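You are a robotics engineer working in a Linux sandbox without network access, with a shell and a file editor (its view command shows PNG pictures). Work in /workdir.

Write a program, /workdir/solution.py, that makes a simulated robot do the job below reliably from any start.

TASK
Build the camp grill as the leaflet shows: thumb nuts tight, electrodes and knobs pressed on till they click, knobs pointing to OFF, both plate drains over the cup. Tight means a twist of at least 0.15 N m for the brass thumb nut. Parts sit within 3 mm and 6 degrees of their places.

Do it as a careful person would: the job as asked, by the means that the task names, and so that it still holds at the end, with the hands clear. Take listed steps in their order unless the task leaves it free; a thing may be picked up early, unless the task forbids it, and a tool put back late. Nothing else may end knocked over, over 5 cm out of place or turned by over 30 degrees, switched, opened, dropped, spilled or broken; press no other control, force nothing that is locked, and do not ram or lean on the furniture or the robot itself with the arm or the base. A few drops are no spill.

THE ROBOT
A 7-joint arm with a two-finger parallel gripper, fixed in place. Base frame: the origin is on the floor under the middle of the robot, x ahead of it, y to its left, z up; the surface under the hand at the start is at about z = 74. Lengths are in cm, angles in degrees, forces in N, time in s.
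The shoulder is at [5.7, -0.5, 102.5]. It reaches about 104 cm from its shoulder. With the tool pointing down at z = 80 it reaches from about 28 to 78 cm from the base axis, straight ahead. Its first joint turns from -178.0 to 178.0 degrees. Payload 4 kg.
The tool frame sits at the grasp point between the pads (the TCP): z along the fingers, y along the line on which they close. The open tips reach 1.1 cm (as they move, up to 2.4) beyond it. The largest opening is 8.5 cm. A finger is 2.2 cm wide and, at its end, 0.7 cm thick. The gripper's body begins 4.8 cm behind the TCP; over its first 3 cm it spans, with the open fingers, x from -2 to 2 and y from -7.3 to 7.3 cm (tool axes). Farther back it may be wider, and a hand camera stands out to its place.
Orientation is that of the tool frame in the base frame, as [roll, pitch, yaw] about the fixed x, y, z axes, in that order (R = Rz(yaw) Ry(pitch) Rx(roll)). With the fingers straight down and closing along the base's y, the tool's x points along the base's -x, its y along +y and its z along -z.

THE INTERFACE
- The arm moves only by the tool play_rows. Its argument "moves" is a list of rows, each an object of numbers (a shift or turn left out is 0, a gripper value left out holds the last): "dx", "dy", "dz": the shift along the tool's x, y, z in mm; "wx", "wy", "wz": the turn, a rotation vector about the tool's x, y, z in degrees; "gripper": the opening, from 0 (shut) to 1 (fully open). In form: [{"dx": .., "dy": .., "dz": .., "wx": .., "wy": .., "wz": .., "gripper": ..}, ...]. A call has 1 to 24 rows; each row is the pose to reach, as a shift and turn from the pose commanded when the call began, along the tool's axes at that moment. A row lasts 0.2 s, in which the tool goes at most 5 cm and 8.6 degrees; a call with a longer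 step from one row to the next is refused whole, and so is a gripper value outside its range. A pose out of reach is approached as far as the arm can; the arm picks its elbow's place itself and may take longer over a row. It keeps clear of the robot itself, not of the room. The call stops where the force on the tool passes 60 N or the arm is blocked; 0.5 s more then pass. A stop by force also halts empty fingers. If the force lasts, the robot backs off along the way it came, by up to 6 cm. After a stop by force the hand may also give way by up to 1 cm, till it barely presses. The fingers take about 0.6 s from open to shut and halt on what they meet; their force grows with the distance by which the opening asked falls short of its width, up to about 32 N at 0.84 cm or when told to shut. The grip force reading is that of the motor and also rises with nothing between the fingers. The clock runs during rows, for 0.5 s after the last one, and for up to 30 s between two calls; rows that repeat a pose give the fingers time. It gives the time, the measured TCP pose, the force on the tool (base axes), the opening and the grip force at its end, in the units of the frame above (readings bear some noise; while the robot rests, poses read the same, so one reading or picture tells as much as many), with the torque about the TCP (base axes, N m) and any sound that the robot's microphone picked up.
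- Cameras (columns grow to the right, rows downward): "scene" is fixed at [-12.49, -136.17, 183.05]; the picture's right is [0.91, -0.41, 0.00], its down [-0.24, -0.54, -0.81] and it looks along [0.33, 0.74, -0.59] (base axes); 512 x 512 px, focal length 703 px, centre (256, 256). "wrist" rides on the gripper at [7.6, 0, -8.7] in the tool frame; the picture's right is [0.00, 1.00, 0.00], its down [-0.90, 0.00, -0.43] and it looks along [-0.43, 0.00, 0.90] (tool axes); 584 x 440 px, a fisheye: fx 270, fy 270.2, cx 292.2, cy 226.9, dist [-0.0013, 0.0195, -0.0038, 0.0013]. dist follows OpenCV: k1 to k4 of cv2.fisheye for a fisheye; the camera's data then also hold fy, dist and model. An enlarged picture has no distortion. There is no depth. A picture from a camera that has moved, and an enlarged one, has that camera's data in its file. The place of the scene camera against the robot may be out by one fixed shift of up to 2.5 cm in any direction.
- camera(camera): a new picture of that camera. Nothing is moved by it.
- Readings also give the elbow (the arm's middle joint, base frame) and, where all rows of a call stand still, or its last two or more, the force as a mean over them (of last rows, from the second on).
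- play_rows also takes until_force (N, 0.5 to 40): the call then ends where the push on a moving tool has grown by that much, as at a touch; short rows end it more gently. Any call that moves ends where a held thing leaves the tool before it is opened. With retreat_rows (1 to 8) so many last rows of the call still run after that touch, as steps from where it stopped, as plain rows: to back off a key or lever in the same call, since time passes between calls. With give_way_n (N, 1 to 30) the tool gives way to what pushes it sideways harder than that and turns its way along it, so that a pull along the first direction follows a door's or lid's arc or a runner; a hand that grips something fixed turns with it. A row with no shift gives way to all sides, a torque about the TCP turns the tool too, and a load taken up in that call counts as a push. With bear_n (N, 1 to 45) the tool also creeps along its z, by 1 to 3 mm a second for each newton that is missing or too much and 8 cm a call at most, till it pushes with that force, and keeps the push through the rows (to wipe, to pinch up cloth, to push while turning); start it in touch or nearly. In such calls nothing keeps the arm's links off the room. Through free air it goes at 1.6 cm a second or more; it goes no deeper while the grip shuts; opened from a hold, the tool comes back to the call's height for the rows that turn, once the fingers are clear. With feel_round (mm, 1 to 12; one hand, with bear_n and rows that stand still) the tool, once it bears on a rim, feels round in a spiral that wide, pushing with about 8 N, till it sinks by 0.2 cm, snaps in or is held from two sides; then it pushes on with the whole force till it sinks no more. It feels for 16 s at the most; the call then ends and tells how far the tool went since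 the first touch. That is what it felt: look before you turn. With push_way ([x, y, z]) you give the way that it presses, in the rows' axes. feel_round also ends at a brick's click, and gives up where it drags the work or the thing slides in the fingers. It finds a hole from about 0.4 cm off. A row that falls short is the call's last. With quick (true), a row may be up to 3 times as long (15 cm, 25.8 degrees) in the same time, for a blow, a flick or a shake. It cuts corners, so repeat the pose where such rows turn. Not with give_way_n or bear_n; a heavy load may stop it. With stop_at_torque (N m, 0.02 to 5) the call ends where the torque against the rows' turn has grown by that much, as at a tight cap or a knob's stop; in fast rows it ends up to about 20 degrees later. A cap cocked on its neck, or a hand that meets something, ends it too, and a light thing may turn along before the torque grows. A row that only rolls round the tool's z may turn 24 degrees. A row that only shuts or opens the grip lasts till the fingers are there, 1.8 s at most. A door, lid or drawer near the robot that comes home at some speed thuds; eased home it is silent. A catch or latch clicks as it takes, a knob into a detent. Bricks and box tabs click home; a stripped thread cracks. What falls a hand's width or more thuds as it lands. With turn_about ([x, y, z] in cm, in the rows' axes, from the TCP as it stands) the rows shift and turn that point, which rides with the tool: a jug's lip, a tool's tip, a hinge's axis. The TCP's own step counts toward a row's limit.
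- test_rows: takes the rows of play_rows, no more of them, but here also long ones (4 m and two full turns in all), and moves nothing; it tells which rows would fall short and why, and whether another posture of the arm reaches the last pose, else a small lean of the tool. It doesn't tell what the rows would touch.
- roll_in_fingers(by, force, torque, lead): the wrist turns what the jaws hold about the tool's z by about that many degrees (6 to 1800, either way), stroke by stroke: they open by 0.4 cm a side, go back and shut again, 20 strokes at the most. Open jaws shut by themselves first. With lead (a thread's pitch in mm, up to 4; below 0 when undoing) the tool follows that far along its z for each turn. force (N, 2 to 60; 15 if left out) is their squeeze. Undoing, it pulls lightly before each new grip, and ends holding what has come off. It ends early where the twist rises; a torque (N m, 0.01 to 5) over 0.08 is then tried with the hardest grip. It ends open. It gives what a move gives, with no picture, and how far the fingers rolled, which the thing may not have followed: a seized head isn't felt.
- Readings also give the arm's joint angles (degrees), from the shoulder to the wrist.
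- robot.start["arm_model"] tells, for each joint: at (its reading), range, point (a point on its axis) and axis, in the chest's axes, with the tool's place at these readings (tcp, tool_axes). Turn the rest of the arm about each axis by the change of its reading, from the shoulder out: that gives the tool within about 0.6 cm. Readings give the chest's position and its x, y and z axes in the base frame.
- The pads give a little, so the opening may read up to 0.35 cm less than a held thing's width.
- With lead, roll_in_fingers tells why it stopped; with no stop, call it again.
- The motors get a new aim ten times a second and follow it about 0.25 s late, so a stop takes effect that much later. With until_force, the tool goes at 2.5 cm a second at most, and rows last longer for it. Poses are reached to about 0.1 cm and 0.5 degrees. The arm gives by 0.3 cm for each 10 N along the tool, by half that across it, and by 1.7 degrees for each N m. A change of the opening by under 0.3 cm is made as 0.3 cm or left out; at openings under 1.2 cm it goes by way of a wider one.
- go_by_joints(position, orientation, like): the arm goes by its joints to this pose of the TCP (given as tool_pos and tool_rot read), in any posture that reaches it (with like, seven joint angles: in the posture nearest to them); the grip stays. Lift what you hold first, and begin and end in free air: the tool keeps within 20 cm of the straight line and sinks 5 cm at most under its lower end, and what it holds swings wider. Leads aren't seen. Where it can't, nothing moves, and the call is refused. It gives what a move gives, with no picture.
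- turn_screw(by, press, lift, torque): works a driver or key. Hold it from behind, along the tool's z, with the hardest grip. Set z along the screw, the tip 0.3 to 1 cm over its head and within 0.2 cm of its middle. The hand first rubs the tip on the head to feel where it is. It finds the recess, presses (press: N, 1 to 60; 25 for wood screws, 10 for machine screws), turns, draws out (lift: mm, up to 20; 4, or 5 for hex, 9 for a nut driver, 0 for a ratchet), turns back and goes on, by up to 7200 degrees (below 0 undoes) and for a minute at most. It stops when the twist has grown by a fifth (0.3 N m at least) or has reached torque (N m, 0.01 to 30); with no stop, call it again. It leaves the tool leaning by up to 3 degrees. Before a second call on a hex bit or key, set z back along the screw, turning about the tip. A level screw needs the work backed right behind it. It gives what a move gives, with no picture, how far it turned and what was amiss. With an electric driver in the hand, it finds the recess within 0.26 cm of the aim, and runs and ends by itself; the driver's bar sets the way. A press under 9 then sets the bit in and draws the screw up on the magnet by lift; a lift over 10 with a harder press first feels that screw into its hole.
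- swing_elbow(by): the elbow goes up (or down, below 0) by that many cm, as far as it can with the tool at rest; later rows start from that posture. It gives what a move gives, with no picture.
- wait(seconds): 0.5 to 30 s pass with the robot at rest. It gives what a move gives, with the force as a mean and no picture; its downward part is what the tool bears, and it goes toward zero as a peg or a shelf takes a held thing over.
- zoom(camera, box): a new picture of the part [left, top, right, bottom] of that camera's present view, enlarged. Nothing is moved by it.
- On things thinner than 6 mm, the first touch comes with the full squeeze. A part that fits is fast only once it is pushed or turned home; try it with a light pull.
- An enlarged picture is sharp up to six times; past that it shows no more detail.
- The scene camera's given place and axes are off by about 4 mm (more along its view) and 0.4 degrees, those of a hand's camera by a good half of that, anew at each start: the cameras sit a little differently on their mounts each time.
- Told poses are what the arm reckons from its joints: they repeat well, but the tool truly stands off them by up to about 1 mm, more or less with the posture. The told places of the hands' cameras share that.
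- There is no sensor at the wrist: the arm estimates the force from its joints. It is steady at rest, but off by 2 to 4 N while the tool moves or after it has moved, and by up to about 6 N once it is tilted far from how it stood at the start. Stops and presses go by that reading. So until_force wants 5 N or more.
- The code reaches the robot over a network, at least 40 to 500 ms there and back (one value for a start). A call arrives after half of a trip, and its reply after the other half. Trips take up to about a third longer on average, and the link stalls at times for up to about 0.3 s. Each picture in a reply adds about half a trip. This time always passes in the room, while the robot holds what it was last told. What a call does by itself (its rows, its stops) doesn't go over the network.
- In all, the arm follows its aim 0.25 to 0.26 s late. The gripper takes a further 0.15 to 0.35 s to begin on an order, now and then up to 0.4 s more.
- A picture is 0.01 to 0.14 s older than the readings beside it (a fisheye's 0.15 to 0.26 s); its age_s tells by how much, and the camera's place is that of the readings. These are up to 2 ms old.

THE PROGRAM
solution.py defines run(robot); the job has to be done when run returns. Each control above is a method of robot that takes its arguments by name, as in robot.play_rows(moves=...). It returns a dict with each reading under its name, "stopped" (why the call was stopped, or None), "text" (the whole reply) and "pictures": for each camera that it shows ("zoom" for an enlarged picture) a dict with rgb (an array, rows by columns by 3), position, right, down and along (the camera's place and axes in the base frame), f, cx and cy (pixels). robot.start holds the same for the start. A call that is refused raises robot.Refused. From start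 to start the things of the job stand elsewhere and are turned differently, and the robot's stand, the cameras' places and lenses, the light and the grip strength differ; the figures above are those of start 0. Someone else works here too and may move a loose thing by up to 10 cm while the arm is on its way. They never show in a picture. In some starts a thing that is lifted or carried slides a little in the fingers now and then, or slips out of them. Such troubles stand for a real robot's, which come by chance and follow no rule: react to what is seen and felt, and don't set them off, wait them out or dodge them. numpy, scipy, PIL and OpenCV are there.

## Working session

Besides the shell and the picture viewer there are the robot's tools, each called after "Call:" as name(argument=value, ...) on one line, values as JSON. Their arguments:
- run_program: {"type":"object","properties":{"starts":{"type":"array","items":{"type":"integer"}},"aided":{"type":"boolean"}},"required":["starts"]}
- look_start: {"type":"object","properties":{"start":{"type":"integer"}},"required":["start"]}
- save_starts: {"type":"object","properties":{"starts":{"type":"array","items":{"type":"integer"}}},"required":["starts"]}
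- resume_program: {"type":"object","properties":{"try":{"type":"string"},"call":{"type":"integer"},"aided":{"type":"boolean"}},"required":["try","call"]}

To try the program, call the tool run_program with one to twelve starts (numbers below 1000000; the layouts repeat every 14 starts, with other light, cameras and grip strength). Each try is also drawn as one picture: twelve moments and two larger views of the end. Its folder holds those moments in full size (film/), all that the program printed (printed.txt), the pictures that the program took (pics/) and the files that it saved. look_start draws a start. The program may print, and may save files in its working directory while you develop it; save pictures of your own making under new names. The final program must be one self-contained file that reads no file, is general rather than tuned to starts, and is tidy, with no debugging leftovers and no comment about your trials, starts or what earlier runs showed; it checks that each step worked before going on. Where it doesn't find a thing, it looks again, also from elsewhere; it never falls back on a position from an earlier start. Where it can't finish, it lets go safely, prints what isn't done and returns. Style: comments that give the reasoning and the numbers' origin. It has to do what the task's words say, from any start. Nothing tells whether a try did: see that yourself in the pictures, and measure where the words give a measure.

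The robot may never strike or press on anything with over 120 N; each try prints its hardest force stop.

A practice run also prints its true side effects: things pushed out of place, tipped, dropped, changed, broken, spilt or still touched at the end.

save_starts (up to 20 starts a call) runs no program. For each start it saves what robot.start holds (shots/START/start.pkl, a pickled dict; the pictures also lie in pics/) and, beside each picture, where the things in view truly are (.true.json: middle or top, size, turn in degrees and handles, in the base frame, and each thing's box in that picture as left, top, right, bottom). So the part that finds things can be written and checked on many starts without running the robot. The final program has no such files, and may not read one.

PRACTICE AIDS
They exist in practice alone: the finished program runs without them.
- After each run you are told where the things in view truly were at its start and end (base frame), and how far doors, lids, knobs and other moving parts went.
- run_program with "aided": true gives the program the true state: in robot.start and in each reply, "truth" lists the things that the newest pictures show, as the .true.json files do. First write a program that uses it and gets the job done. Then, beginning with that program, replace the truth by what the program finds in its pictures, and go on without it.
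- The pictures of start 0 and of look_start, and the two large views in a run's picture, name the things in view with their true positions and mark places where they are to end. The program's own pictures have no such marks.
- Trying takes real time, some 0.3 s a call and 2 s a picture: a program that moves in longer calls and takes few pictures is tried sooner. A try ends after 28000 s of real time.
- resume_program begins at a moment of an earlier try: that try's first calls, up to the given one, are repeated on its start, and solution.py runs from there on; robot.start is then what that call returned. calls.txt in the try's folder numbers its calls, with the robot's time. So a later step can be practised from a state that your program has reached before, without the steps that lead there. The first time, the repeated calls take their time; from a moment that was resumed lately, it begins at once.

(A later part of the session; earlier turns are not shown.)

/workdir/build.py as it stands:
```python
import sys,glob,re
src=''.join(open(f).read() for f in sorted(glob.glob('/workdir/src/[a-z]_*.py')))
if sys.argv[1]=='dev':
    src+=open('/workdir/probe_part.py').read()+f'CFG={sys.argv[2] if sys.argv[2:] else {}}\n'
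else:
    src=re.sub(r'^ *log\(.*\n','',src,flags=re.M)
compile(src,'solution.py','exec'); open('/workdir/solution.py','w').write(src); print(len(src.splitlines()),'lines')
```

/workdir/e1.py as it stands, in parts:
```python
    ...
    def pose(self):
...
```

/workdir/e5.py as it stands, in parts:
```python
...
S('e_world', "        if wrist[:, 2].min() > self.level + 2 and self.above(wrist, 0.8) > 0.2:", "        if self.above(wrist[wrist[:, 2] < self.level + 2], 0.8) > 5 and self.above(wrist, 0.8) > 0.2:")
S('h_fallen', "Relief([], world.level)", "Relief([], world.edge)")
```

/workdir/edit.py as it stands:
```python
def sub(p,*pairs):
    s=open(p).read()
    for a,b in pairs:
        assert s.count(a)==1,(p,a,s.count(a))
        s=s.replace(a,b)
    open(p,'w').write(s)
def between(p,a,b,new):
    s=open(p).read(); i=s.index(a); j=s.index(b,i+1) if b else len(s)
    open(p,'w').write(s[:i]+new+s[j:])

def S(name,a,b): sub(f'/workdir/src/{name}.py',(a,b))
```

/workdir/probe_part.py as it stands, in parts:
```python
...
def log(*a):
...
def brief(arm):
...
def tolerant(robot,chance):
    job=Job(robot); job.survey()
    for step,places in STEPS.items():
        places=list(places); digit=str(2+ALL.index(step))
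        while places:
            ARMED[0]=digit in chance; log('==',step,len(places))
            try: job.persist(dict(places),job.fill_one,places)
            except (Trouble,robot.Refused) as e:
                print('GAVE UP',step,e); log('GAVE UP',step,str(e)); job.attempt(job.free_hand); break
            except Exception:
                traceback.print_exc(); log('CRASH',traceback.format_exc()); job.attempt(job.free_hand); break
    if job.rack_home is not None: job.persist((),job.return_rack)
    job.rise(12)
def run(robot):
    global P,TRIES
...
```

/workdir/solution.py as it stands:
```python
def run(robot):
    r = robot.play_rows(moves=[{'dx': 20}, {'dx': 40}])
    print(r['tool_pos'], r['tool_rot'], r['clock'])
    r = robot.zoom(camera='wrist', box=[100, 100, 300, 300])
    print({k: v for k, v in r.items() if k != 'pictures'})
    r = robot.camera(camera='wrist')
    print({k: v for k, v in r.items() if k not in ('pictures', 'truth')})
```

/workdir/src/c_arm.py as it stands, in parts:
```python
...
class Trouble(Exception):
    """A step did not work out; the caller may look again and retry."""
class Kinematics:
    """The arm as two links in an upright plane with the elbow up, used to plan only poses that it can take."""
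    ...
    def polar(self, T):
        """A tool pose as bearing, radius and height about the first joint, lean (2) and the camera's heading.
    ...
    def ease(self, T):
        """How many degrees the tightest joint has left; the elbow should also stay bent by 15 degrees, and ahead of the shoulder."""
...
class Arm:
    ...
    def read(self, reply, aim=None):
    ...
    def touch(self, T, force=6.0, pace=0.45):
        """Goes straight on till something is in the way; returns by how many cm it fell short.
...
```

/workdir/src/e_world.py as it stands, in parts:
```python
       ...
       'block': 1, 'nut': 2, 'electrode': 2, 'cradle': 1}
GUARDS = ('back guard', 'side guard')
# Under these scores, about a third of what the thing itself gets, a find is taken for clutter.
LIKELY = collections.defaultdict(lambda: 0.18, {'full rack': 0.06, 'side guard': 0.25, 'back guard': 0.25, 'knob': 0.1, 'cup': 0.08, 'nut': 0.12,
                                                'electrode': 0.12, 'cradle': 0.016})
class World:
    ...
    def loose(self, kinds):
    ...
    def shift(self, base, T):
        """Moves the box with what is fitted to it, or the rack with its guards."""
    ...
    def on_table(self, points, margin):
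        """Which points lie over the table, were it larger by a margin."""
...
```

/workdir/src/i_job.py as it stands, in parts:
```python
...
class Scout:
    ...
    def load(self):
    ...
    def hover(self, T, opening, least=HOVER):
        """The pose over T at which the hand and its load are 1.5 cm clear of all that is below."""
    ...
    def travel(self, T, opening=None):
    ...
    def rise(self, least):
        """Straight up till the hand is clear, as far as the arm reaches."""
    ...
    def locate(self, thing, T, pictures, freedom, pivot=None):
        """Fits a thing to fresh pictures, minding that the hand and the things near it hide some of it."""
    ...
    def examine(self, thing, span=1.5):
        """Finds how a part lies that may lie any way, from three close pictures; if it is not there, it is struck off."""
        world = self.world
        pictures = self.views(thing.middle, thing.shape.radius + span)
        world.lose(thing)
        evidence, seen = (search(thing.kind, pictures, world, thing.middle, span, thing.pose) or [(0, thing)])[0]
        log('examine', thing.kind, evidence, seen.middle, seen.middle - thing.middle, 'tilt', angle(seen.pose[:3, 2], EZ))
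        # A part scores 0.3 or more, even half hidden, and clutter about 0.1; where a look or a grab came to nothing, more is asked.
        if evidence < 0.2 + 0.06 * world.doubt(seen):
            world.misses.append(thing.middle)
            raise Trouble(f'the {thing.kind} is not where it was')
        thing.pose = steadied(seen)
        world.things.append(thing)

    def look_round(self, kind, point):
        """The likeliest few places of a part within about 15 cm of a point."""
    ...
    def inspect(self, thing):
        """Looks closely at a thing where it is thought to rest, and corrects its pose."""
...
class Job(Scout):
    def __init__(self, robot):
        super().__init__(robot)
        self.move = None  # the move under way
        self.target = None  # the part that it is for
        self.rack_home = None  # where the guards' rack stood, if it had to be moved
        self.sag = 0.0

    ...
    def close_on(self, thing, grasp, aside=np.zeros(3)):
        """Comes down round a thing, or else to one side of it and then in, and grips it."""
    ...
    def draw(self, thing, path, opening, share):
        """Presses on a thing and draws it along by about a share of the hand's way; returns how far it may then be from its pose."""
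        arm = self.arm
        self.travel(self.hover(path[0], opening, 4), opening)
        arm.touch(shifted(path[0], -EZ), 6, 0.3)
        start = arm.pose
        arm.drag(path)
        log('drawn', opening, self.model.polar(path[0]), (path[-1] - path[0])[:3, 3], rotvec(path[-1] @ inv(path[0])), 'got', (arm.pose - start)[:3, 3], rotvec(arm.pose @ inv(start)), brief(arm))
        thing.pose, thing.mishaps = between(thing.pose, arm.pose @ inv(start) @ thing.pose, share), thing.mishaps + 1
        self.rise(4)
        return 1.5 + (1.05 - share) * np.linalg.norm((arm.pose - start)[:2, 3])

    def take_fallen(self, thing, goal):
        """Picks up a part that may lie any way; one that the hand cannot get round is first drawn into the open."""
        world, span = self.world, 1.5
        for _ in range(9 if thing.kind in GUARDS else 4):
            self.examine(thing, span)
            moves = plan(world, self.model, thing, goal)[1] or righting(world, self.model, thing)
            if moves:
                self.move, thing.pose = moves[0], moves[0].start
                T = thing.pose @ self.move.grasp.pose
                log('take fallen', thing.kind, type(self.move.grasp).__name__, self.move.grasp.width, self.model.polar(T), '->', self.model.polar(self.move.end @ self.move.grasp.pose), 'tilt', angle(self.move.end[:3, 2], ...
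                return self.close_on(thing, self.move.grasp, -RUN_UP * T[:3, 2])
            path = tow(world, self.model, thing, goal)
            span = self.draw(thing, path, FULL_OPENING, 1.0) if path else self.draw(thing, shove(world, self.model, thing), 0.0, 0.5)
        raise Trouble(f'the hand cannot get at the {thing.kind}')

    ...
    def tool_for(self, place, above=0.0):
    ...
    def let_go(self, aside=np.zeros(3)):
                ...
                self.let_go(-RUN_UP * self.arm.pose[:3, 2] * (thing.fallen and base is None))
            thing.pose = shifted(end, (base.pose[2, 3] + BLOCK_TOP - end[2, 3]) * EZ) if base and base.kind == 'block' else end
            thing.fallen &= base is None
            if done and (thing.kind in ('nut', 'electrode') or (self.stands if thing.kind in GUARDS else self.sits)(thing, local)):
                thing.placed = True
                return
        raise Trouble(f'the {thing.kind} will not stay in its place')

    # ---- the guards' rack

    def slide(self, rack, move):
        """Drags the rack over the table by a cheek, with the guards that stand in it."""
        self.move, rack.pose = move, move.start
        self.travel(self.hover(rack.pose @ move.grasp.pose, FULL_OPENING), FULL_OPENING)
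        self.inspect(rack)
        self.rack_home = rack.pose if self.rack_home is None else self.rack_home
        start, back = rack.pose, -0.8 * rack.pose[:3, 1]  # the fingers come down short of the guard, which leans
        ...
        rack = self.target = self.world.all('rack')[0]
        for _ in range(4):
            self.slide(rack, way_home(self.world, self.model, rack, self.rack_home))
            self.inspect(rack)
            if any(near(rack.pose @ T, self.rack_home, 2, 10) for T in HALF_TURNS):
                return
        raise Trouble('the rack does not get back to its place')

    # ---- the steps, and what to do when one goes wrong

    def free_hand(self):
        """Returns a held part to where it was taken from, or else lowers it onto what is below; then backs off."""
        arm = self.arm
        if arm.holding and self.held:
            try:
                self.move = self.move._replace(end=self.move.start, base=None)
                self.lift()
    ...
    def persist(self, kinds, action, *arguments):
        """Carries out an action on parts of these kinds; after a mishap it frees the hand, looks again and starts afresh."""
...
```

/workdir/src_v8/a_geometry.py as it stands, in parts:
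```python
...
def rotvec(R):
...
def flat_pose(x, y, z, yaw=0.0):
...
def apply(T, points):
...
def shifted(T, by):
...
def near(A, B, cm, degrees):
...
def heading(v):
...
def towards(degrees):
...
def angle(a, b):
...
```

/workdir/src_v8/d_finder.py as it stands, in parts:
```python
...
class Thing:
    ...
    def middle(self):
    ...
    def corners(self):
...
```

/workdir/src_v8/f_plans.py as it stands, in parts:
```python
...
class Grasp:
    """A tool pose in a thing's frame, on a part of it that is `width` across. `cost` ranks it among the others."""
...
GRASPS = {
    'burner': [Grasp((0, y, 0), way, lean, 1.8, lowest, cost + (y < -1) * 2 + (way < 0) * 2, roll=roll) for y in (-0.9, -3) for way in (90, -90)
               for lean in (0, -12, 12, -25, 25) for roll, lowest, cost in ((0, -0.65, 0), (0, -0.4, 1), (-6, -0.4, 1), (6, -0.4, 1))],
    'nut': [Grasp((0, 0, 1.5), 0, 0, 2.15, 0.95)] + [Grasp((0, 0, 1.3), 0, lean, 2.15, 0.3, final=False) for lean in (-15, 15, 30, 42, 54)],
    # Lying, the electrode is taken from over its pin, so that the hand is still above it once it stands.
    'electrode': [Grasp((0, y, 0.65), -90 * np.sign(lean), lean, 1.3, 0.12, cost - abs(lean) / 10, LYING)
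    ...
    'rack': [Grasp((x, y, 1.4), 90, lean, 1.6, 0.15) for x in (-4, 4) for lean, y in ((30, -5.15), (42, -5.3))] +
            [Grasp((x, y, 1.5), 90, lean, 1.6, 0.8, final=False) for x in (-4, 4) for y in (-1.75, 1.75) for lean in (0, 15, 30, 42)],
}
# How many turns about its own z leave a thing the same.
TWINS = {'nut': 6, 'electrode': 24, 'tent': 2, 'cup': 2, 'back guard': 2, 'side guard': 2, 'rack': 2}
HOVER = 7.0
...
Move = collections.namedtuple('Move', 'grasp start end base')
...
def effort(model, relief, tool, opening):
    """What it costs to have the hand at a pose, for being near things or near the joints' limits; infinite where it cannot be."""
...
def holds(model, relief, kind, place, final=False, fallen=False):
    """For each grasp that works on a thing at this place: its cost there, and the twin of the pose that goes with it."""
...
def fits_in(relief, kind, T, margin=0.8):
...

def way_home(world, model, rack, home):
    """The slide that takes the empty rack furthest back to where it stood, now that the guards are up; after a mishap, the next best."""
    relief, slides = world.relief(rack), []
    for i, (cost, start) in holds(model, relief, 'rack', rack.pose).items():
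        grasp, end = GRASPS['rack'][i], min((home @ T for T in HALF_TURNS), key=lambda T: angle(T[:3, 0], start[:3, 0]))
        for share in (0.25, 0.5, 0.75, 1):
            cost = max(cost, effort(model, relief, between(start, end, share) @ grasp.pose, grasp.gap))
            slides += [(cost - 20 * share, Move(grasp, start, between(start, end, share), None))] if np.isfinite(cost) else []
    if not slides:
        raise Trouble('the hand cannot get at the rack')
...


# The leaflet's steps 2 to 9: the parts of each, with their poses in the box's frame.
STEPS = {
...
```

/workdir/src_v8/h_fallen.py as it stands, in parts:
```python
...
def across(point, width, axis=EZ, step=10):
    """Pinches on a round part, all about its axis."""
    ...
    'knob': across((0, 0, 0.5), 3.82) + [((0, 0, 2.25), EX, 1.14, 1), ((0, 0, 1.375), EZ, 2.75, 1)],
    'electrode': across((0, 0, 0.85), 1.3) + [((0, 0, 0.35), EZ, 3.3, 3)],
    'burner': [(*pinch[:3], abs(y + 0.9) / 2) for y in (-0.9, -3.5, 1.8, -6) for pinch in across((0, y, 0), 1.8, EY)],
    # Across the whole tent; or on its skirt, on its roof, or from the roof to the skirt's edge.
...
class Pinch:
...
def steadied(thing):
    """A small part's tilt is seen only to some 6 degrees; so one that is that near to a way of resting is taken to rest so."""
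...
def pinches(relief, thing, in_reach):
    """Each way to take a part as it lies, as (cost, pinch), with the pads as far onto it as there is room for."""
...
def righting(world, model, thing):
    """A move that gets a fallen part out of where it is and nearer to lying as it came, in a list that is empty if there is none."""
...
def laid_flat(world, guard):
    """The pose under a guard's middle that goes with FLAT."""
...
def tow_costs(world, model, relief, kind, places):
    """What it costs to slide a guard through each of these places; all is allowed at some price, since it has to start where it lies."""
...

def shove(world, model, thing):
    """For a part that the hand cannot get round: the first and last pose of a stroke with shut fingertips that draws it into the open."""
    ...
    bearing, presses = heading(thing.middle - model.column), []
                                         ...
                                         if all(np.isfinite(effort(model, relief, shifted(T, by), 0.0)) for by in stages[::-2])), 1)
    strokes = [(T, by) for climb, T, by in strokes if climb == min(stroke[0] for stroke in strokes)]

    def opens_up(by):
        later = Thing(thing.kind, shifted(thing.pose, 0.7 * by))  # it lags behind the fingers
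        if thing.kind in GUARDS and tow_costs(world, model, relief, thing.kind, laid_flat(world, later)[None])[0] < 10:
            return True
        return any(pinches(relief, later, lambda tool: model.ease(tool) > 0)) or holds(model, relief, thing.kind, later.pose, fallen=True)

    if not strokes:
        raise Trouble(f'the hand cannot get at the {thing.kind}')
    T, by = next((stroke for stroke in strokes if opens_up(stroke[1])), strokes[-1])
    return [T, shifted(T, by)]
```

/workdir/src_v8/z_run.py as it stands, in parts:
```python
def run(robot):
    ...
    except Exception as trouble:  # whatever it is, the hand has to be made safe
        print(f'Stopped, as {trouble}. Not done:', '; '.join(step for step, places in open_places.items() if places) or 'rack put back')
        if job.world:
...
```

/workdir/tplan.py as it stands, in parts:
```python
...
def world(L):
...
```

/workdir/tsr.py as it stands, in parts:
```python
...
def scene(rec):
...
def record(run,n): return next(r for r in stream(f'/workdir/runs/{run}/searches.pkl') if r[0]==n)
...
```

View /workdir/pics/m.jpg

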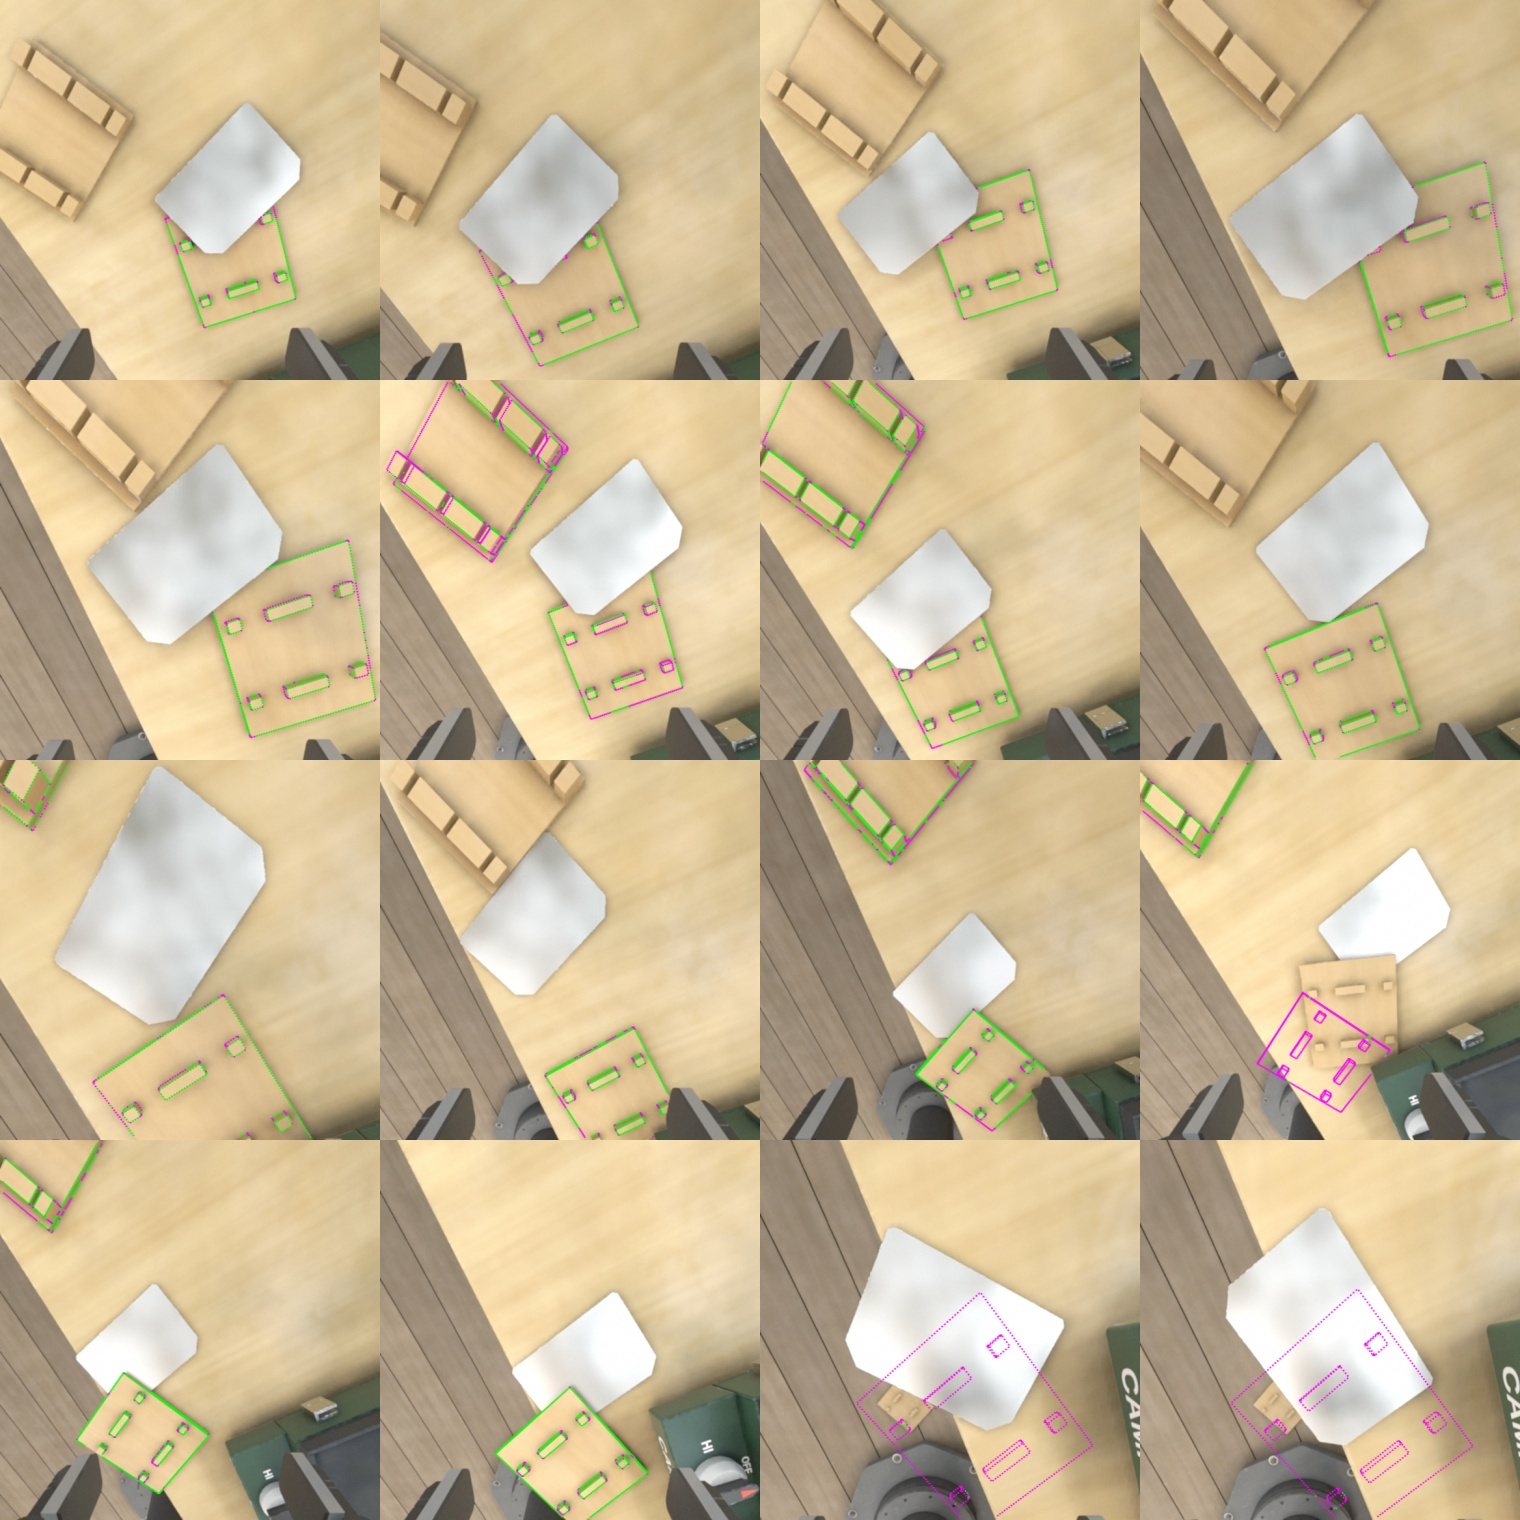

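```bash
cd /workdir && cat > e3.py <<'E'
from edit import *
S('i_job','''        """Finds how a part lies that may lie any way, from three close pictures; if it is not there, it is struck off."""''',
'''        """Finds how a part lies that may lie any way, from three close pictures, which it returns; if it is not there, it is struck off."""''')
S('i_job','''        thing.pose = steadied(seen)
        world.things.append(thing)
''','''        thing.pose = steadied(seen)
        world.things.append(thing)
        return pictures
''')
S('i_job','''        self.rack_home = None  # where the guards' rack stood, if it had to be moved
''','''        self.homes = {}  # where those of the wooden stands stood that have been moved
''')
S('i_job','''        """Presses on a thing and draws it along by about a share of the hand's way; returns how far it may then be from its pose."""
        arm = self.arm
''','''        """Presses on a thing and draws it along, by about a share of the hand's way; then sees where it has got to."""
        arm = self.arm
''')
S('i_job','''        self.rise(4)
        return 1.5 + (1.05 - share) * np.linalg.norm((arm.pose - start)[:2, 3])
''','''        by = (arm.pose - start)[:3, 3] * (1, 1, 0)
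        far = np.linalg.norm(by)
        self.rise(4)
        pictures = self.examine(thing, 1.5 + (1.05 - share) * far)
        # The wooden stands are light, so one that the thing lay on or against may have gone some of the way with it.
        for stand in self.world.loose(STANDS):
            if np.linalg.norm(stand.middle - thing.middle) < stand.shape.radius + thing.shape.radius + far:
                starts = [shifted(stand.pose, t * by) @ flat_pose(0, 0, 0, turn) for t in np.linspace(0, 1, int(far / 3) + 2) for turn in (0, -22, 22)]
                T, shown = max((self.locate(stand, T, pictures, on_table(1.0, 8)) for T in starts), key=lambda x: x[1])
                log('stand', stand.kind, (T - stand.pose)[:2, 3], rotvec(T @ inv(stand.pose))[2], shown)
                if shown > 0.45 and not near(T, stand.pose, 0.4, 3):
                    self.homes.setdefault(stand.kind, stand.pose)
                    self.world.shift(stand, T)
''')
S('i_job','''        world, span = self.world, 1.5
        for _ in range(9 if thing.kind in GUARDS else 4):
            self.examine(thing, span)
''','''        world = self.world
        self.examine(thing)
        for _ in range(9 if thing.kind in GUARDS else 4):
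''')
S('i_job','''            span = self.draw(thing, path, FULL_OPENING, 1.0) if path else self.draw(thing, shove(world, self.model, thing), 0.0, 0.5)
''','''            if path:
                self.draw(thing, path, FULL_OPENING, 1.0)
            else:
                self.draw(thing, shove(world, self.model, thing), 0.0, 0.5)
''')
between('/workdir/src/i_job.py',"    # ---- the guards' rack","    # ---- the steps, and what",'''    # ---- the wooden stands

    def slide(self, stand, move):
        """Drags a stand over the table, with the guards that may be in it."""
        self.move, stand.pose = move, move.start
        self.travel(self.hover(stand.pose @ move.grasp.pose, FULL_OPENING), FULL_OPENING)
        self.inspect(stand)
        start = stand.pose
        self.homes.setdefault(stand.kind, start)
        back = -0.8 * start[:3, 1] * (stand.kind == 'rack')  # the fingers come down short of the guard, which leans
        self.close_on(stand, move.grasp, back)
        short = self.arm.touch(self.tool_for(move.end, 0.15), 15)
        log('slid', short, brief(self.arm))
        self.let_go(back)
        end, stand.pose = stand.pose, start
        self.world.shift(stand, flat_pose(*end[:2, 3], self.world.level, heading(end[:3, 0])))
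        if short > 1.5:
            raise Trouble(f'the {stand.kind} met something on its way')

    def put_back(self, kind):
        """Returns a stand to within half of the 5 cm and 30 degrees by which a thing may be out of place."""
        stand = self.target = self.world.all(kind)[0]
        for _ in range(5):
            if any(near(stand.pose @ T, self.homes[kind], 2.5, 15) for T in HALF_TURNS):
                return
            self.slide(stand, way_home(self.world, self.model, stand, self.homes[kind]))
            self.inspect(stand)
        raise Trouble(f'the {kind} does not get back to its place')

''')
S('e_world',"GUARDS = ('back guard', 'side guard')\n","GUARDS = ('back guard', 'side guard')\nSTANDS = ('rack', 'cradle', 'block')\n")
S('f_plans','''for y in (-1.75, 1.75) for lean in (0, 15, 30, 42)],
''','''for y in (-1.75, 1.75) for lean in (0, 15, 30, 42)],
    'cradle': [Grasp((0, y, 1.05), 0, lean, 0.8, 0.68) for y in (-3, 3) for lean in (0, 15, 30)],  # by the middle of a cross bar
    'block': [Grasp((0, 0, 1.2), 0, lean, 4.0, 0.4) for lean in (0, 15, 30)],
''')
S('f_plans',"'side guard': 2, 'rack': 2}","'side guard': 2, 'rack': 2, 'cradle': 2, 'block': 2}")
between('/workdir/src/f_plans.py','def way_home','# The leaflet','''def way_home(world, model, stand, home):
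    """The slide that takes an empty stand furthest back to where it stood, now that the guards are up; after a mishap, the next best."""
    relief, slides = world.relief(stand), []
    for i, (cost, start) in holds(model, relief, stand.kind, stand.pose).items():
        grasp, end = GRASPS[stand.kind][i], min((home @ T for T in HALF_TURNS), key=lambda T: angle(T[:3, 0], start[:3, 0]))
        for share in (0.25, 0.5, 0.75, 1):
            cost = max(cost, effort(model, relief, between(start, end, share) @ grasp.pose, grasp.gap))
            slides += [(cost - 20 * share, Move(grasp, start, between(start, end, share), None))] if np.isfinite(cost) else []
    if not slides:
        raise Trouble(f'the hand cannot get at the {stand.kind}')
    return sorted(slides, key=lambda slide: slide[0])[stand.mishaps % len(slides)][1]


''')
S('z_run','''        if job.rack_home is not None:
            job.persist((), job.return_rack)
''','''        for kind in job.homes:
            job.persist((), job.put_back, kind)
''')
S('z_run',"or 'rack put back')","or 'stands put back')")
S('h_fallen','''    def opens_up(by):
        later = Thing(thing.kind, shifted(thing.pose, 0.7 * by))  # it lags behind the fingers
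        if thing.kind in GUARDS and tow_costs(world, model, relief, thing.kind, laid_flat(world, later)[None])[0] < 10:
            return True
        return any(pinches(relief, later, lambda tool: model.ease(tool) > 0)) or holds(model, relief, thing.kind, later.pose, fallen=True)

    if not strokes:
        raise Trouble(f'the hand cannot get at the {thing.kind}')
    T, by = next((stroke for stroke in strokes if opens_up(stroke[1])), strokes[-1])
''','''    def opens_up(stroke):
        later = Thing(thing.kind, shifted(thing.pose, 0.7 * stroke[1]))  # it lags behind the fingers
        return any(pinches(relief, later, lambda tool: model.ease(tool) > 0)) or holds(model, relief, thing.kind, later.pose, fallen=True)

    def crowding(stroke):
        # A guard should get clear of all else soon, and stay so: it drags along the light things that it lies on.
        places = np.array([shifted(laid_flat(world, thing), t * stroke[1]) for t in (0.25, 0.5, 0.75, 1, 1)])
        return tow_costs(world, model, relief, thing.kind, places).mean() * (1 + 0.1 * thing.mishaps * rng.random())

    if not strokes:
        raise Trouble(f'the hand cannot get at the {thing.kind}')
    T, by = min(strokes, key=crowding) if thing.kind in GUARDS else next(filter(opens_up, strokes), strokes[-1])
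''')
S('h_fallen',"""    'electrode': across((0, 0, 0.85), 1.3) + [((0, 0, 0.35), EZ, 3.3, 3)],
""","""    'electrode': [(*pinch[:3], 4 * abs(z - 0.85)) for z in (0.85, 0.35, 1.35) for pinch in across((0, 0, z), 1.3)] + [((0, 0, 0.35), EZ, 3.3, 3)],
""")
sub('/workdir/probe_part.py',("    if job.rack_home is not None: job.persist((),job.return_rack)\n","    for kind in job.homes: job.persist((),job.put_back,kind)\n"))
E
PYTHONPATH=.:$PYTHONPATH python3 e3.py; cat > t2.py <<'E'
from dev import *
import tsr,sys,time,pickle
run=sys.argv[1]; model=Kinematics(pickle.load(open(f'shots/{int(run.split("start")[1])%14}/start.pkl','rb')))
for n in map(int,sys.argv[2:]):
    rec=tsr.record(run,n); w,pics=tsr.scene(rec); thing=Thing(rec[1],rec[12][0][1]); thing.pose=steadied(thing); thing.fallen=True; w.things.append(thing)
    t0=time.time(); m=righting(w,model,thing)
    if m: print(n,'pinch',m[0].grasp.pose[:3,3].round(2),m[0].grasp.gap,model.polar(thing.pose@m[0].grasp.pose).round(0),'%.0fs'%(time.time()-t0)); continue
    for k in range(1,4):
        thing.mishaps=k; a,b=shove(w,model,thing); print(n,thing.middle.round(1),'shove',(b-a)[:2,3].round(1),'%.0fs'%(time.time()-t0))
E
PYTHONPATH=.:$PYTHONPATH python3 t2.py 046_start87 503; PYTHONPATH=.:$PYTHONPATH python3 t2.py 046_start80 298 334; W=150 ./f.sh 039_start56 480 700 | grep -v truth | cut -c1-170
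```

```text
503 [35.9 62.6 75.5] shove [ 6.9 -4. ] 1s
503 [35.9 62.6 75.5] shove [ 6.9 -4. ] 3s
503 [35.9 62.6 75.5] shove [ 6.9 -4. ] 4s
298 pinch [-0.   -2.16 -0.15] 2.2 [12. 42. 79.  0.  0. 70.] 2s
[480] press 21 heard S
[484] check knob (-0.03 -0.01 0.00) (-0.50 -0.39 -0.69) 0.67
[484] take cup (0) (65.96 59.84 78.24 0.00 0.00 -41.11) -> (9.72 28.48 81.64 0.00 0.00 -9.67)
[486] inspect cup (-0.06 0.04 0.00) (0.00 0.00 0.89) 0.53
[498] landed 0.08 (0.00 -0.07)  S
[502] check cup (0.10 -0.11 -0.12) (-0.45 -0.22 0.15) 0.71
[502] take ribbed plate (0) (-24.18 71.40 77.48 0.00 0.00 159.51) -> (-14.59 40.81 84.18 0.00 0.00 14.64)
[506] inspect ribbed plate (-0.09 -0.02 0.00) (0.00 0.00 -0.12) 0.73
[522] landed 0.16 (0.01 -0.04)  S
[526] check ribbed plate (0.00 0.02 0.13) (0.07 -0.29 0.06) 0.71
[526] take flat plate (0) (39.52 63.69 77.48 0.00 0.00 -33.87) -> (26.78 44.21 84.18 0.00 0.00 -26.73)
[528] inspect flat plate (0.14 0.03 0.00) (0.00 0.00 0.04) 0.75
[542] landed 0.11 (-0.10 0.02)  S
[546] check flat plate (-0.26 -0.00 0.15) (-0.08 -1.46 -0.29) 0.63
[546] take back guard (0) (49.65 63.50 82.98 0.00 0.00 -66.42) -> (5.62 49.30 86.38 0.00 0.00 84.43)
[550] inspect back guard (0.03 -0.22 0.01) (-3.06 0.92 0.06) 0.72
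[562] landed 0.22 (0.05 0.03)  S
[568] check back guard (0.06 -0.03 0.10) (-3.50 0.36 0.01) 0.86
[568] take side guard (0) (50.85 66.72 82.98 0.00 0.00 -67.62) -> (27.86 44.68 86.38 0.00 0.00 -27.81)
[572] inspect side guard (0.03 -0.18 0.01) (-3.11 0.94 0.11) 0.66
[578] TROUBLE it slipped out of the fingers heard S
[592] examine side guard 0.45 (45.50 20.33 78.14) (-0.01 -0.02 0.11) tilt 16.22
[598] examine side guard 0.40 (45.49 21.70 77.96) (-0.01 1.37 -0.17) tilt 3.52
[601] drawn 0.00 (30.32 45.73 83.83 0.00 0.00 -1.55) (-1.25 2.17 0.00) 0 got (-0.98 2.22 -2.90) (-0.17 -0.32 0.10)  
[608] examine side guard 0.84 (45.14 25.79 74.38) (0.13 2.99 -2.13) tilt 84.99
[612] drawn 8.53 (32.07 46.28 75.34 0.00 0.00 61.87) (14.55 -5.25 0.00) (0.00 0.00 -73.93) got (14.68 -5.03 -0.33) (0.12 0.18 -73.50)  
[619] examine side guard 0.81 (60.05 20.90 74.02) (-1.01 0.80 -0.03) tilt 90.25
[623] drawn 0.00 (20.64 59.25 76.63 0.00 0.00 0.49) (2.17 1.25 0.00) 0 got (2.22 1.27 -0.05) (-0.06 -0.13 0.10)  
[630] examine side guard 0.81 (62.21 22.09 74.08) (1.05 0.56 0.09) tilt 90.47
[634] drawn 8.53 (21.38 59.18 75.34 0.00 0.00 3.29) (-1.40 -2.05 0.00) (0.00 0.00 -14.66) got (-1.13 -1.77 -0.04) (0.41 -0.29 -14.30)  
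[641] examine side guard 0.93 (61.13 20.45 74.05) (-0.04 0.40 -0.00) tilt 90.15
[645] drawn 0.00 (21.62 59.29 76.66 0.00 0.00 58.72) (1.25 2.17 0.00) 0 got (1.35 2.01 -0.02) (-0.05 -0.30 0.00)  
[652] examine side guard 0.93 (62.45 22.42 74.09) (0.64 0.96 0.05) tilt 90.28
[656] drawn 8.53 (21.79 59.53 75.34 0.00 0.00 -7.49) (0.92 -22.37 0.00) (0.00 0.00 -14.30) got (1.00 -22.18 -0.04) (0.12 -0.19 -14.00)  
[663] examine side guard 0.92 (63.44 -0.04 74.06) (-0.06 -0.01 0.01) tilt 90.30
[667] drawn 8.53 (-0.09 56.23 75.34 0.00 0.00 1.23) (-9.24 -19.05 0.00) (0.00 0.00 -71.14) got (-9.08 -19.17 -0.06) (0.32 -0.48 -71.20)  
[674] examine side guard 1.23 (53.98 -20.23 74.09) (0.37 0.06 0.09) tilt 90.32
[678] drawn 8.53 (-21.92 51.25 75.34 0.00 0.00 -47.14) (-21.52 -10.73 0.00) (-0.00 -0.00 -90.94) got (-21.36 -10.69 -0.04) (0.26 -0.24 -90.80)  
[686] examine side guard 1.05 (31.31 -30.57 74.09) (0.22 -0.35 0.04) tilt 90.21
[690] drawn 8.53 (-48.78 40.09 75.34 0.00 0.00 70.15) (-7.84 -2.41 0.00) (0.00 0.00 -11.37) got (-7.68 -2.52 -0.06) (0.11 -0.39 -11.20)  
[691] TROUBLE the hand cannot get at the side guard  
[700] examine side guard 1.01 (23.66 -32.75 74.08) (0.08 0.10 0.06) tilt 89.86
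[700] take fallen side guard Grasp 0.30 (-68.44 36.14 74.09 88.30 -16.67 -10.31) -> (27.86 44.68 86.38 0.00 0.00 -27.81) tilt 0.00Traceback (most recent call last):
  File "/workdir/t2.py", line 9, in <module>
    thing.mishaps=k; a,b=shove(w,model,thing); print(n,thing.middle.round(1),'shove',(b-a)[:2,3].round(1),'%.0fs'%(time.time()-t0))
                         ~~~~~^^^^^^^^^^^^^^^
  File "/workdir/src/h_fallen.py", line 213, in shove
    raise Trouble(f'the hand cannot get at the {thing.kind}')
dev.Trouble: the hand cannot get at the electrode
```

```bash
cd /workdir && cat > t3.py <<'E'
from dev import *
import dev,tsr,sys,time,pickle,inspect
src=open('src/h_fallen.py').read(); src=src[src.index('def shove'):]
src=src.replace("    strokes = [(T, by) for climb","    allstrokes=list(strokes)\n    strokes = [(T, by) for climb").replace("    if not strokes:\n","    for c,T,by in sorted(allstrokes,key=lambda s:crowding(s[1:])): print(c,by[:2].round(1),round(crowding((T,by))))\n    if not strokes:\n")
exec(src,dev.__dict__); shove=dev.shove
run=sys.argv[1]; model=Kinematics(pickle.load(open(f'shots/{int(run.split("start")[1])%14}/start.pkl','rb')))
for n in map(int,sys.argv[2:]):
    rec=tsr.record(run,n); w,pics=tsr.scene(rec); thing=Thing(rec[1],rec[12][0][1]); thing.fallen=True; w.things.append(thing)
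    print(thing.corners[:,2].min(),thing.corners[:,2].max())
    a,b=shove(w,model,thing); print(n,thing.middle.round(1),'shove',(b-a)[:2,3].round(1))
E
PYTHONPATH=.:$PYTHONPATH python3 t3.py 046_start87 503
```

```text
74.01672379444311 76.85011978095602
2.0 [-8.  0.] 209
1.0 [-6.9 -4. ] 213
2.0 [-5.  0.] 243
0 [ 6.9 -4. ] 263
1.0 [-4.3 -2.5] 279
0 [ 4.3 -2.5] 280
0 [ 2.2 -1.3] 290
2.0 [-2.5  0. ] 296
1.0 [ -6.  -10.4] 303
1.0 [  6.  -10.4] 305
1.0 [-2.2 -1.3] 313
0 [ 1.3 -2.2] 331
1.0 [-0.  -2.5] 340
1.0 [-4.  -6.9] 346
1.0 [ 2.5 -4.3] 347
0 [-1.3 -2.2] 353
1.0 [-2.5 -4.3] 354
1.0 [ -0. -12.] 356
1.0 [ 4.  -6.9] 376
1.0 [-0. -5.] 394
1.0 [-0. -8.] 423
503 [35.9 62.6 75.5] shove [ 6.9 -4. ]
```

```bash
cd /workdir && cat > e4.py <<'E'
from edit import *
sub('/workdir/probe_part.py',("    for kind in job.homes: job.persist((),job.put_back,kind)\n","""    for kind in job.homes: job.persist((),job.put_back,kind)
    for kind in ('cradle','block') if 'P' in chance else ():
        s=job.world.all(kind)[0]; home=s.pose; relief=job.world.relief(s)
        away=[shifted(home,5*towards(a))@flat_pose(0,0,0,t) for a in range(0,360,30) for t in (25,-25,0)]
        away=[T for T in away if fits_in(relief,kind,T) and job.world.on_table(apply(T,s.shape.corners),-1).all()]
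        for T in away[:1]+[home]:
            job.homes[kind]=T; log('PUT',kind,(T-s.pose)[:2,3]); job.persist((),job.put_back,kind); log('  ended',(T-s.pose)[:2,3],rotvec(T@inv(s.pose))[2])
"""))
E
PYTHONPATH=.:$PYTHONPATH python3 e4.py; python3 build.py dev "{16:('2','P'),19:('2','P'),'*':('29','9')}"
```

```text
2699 lines
```

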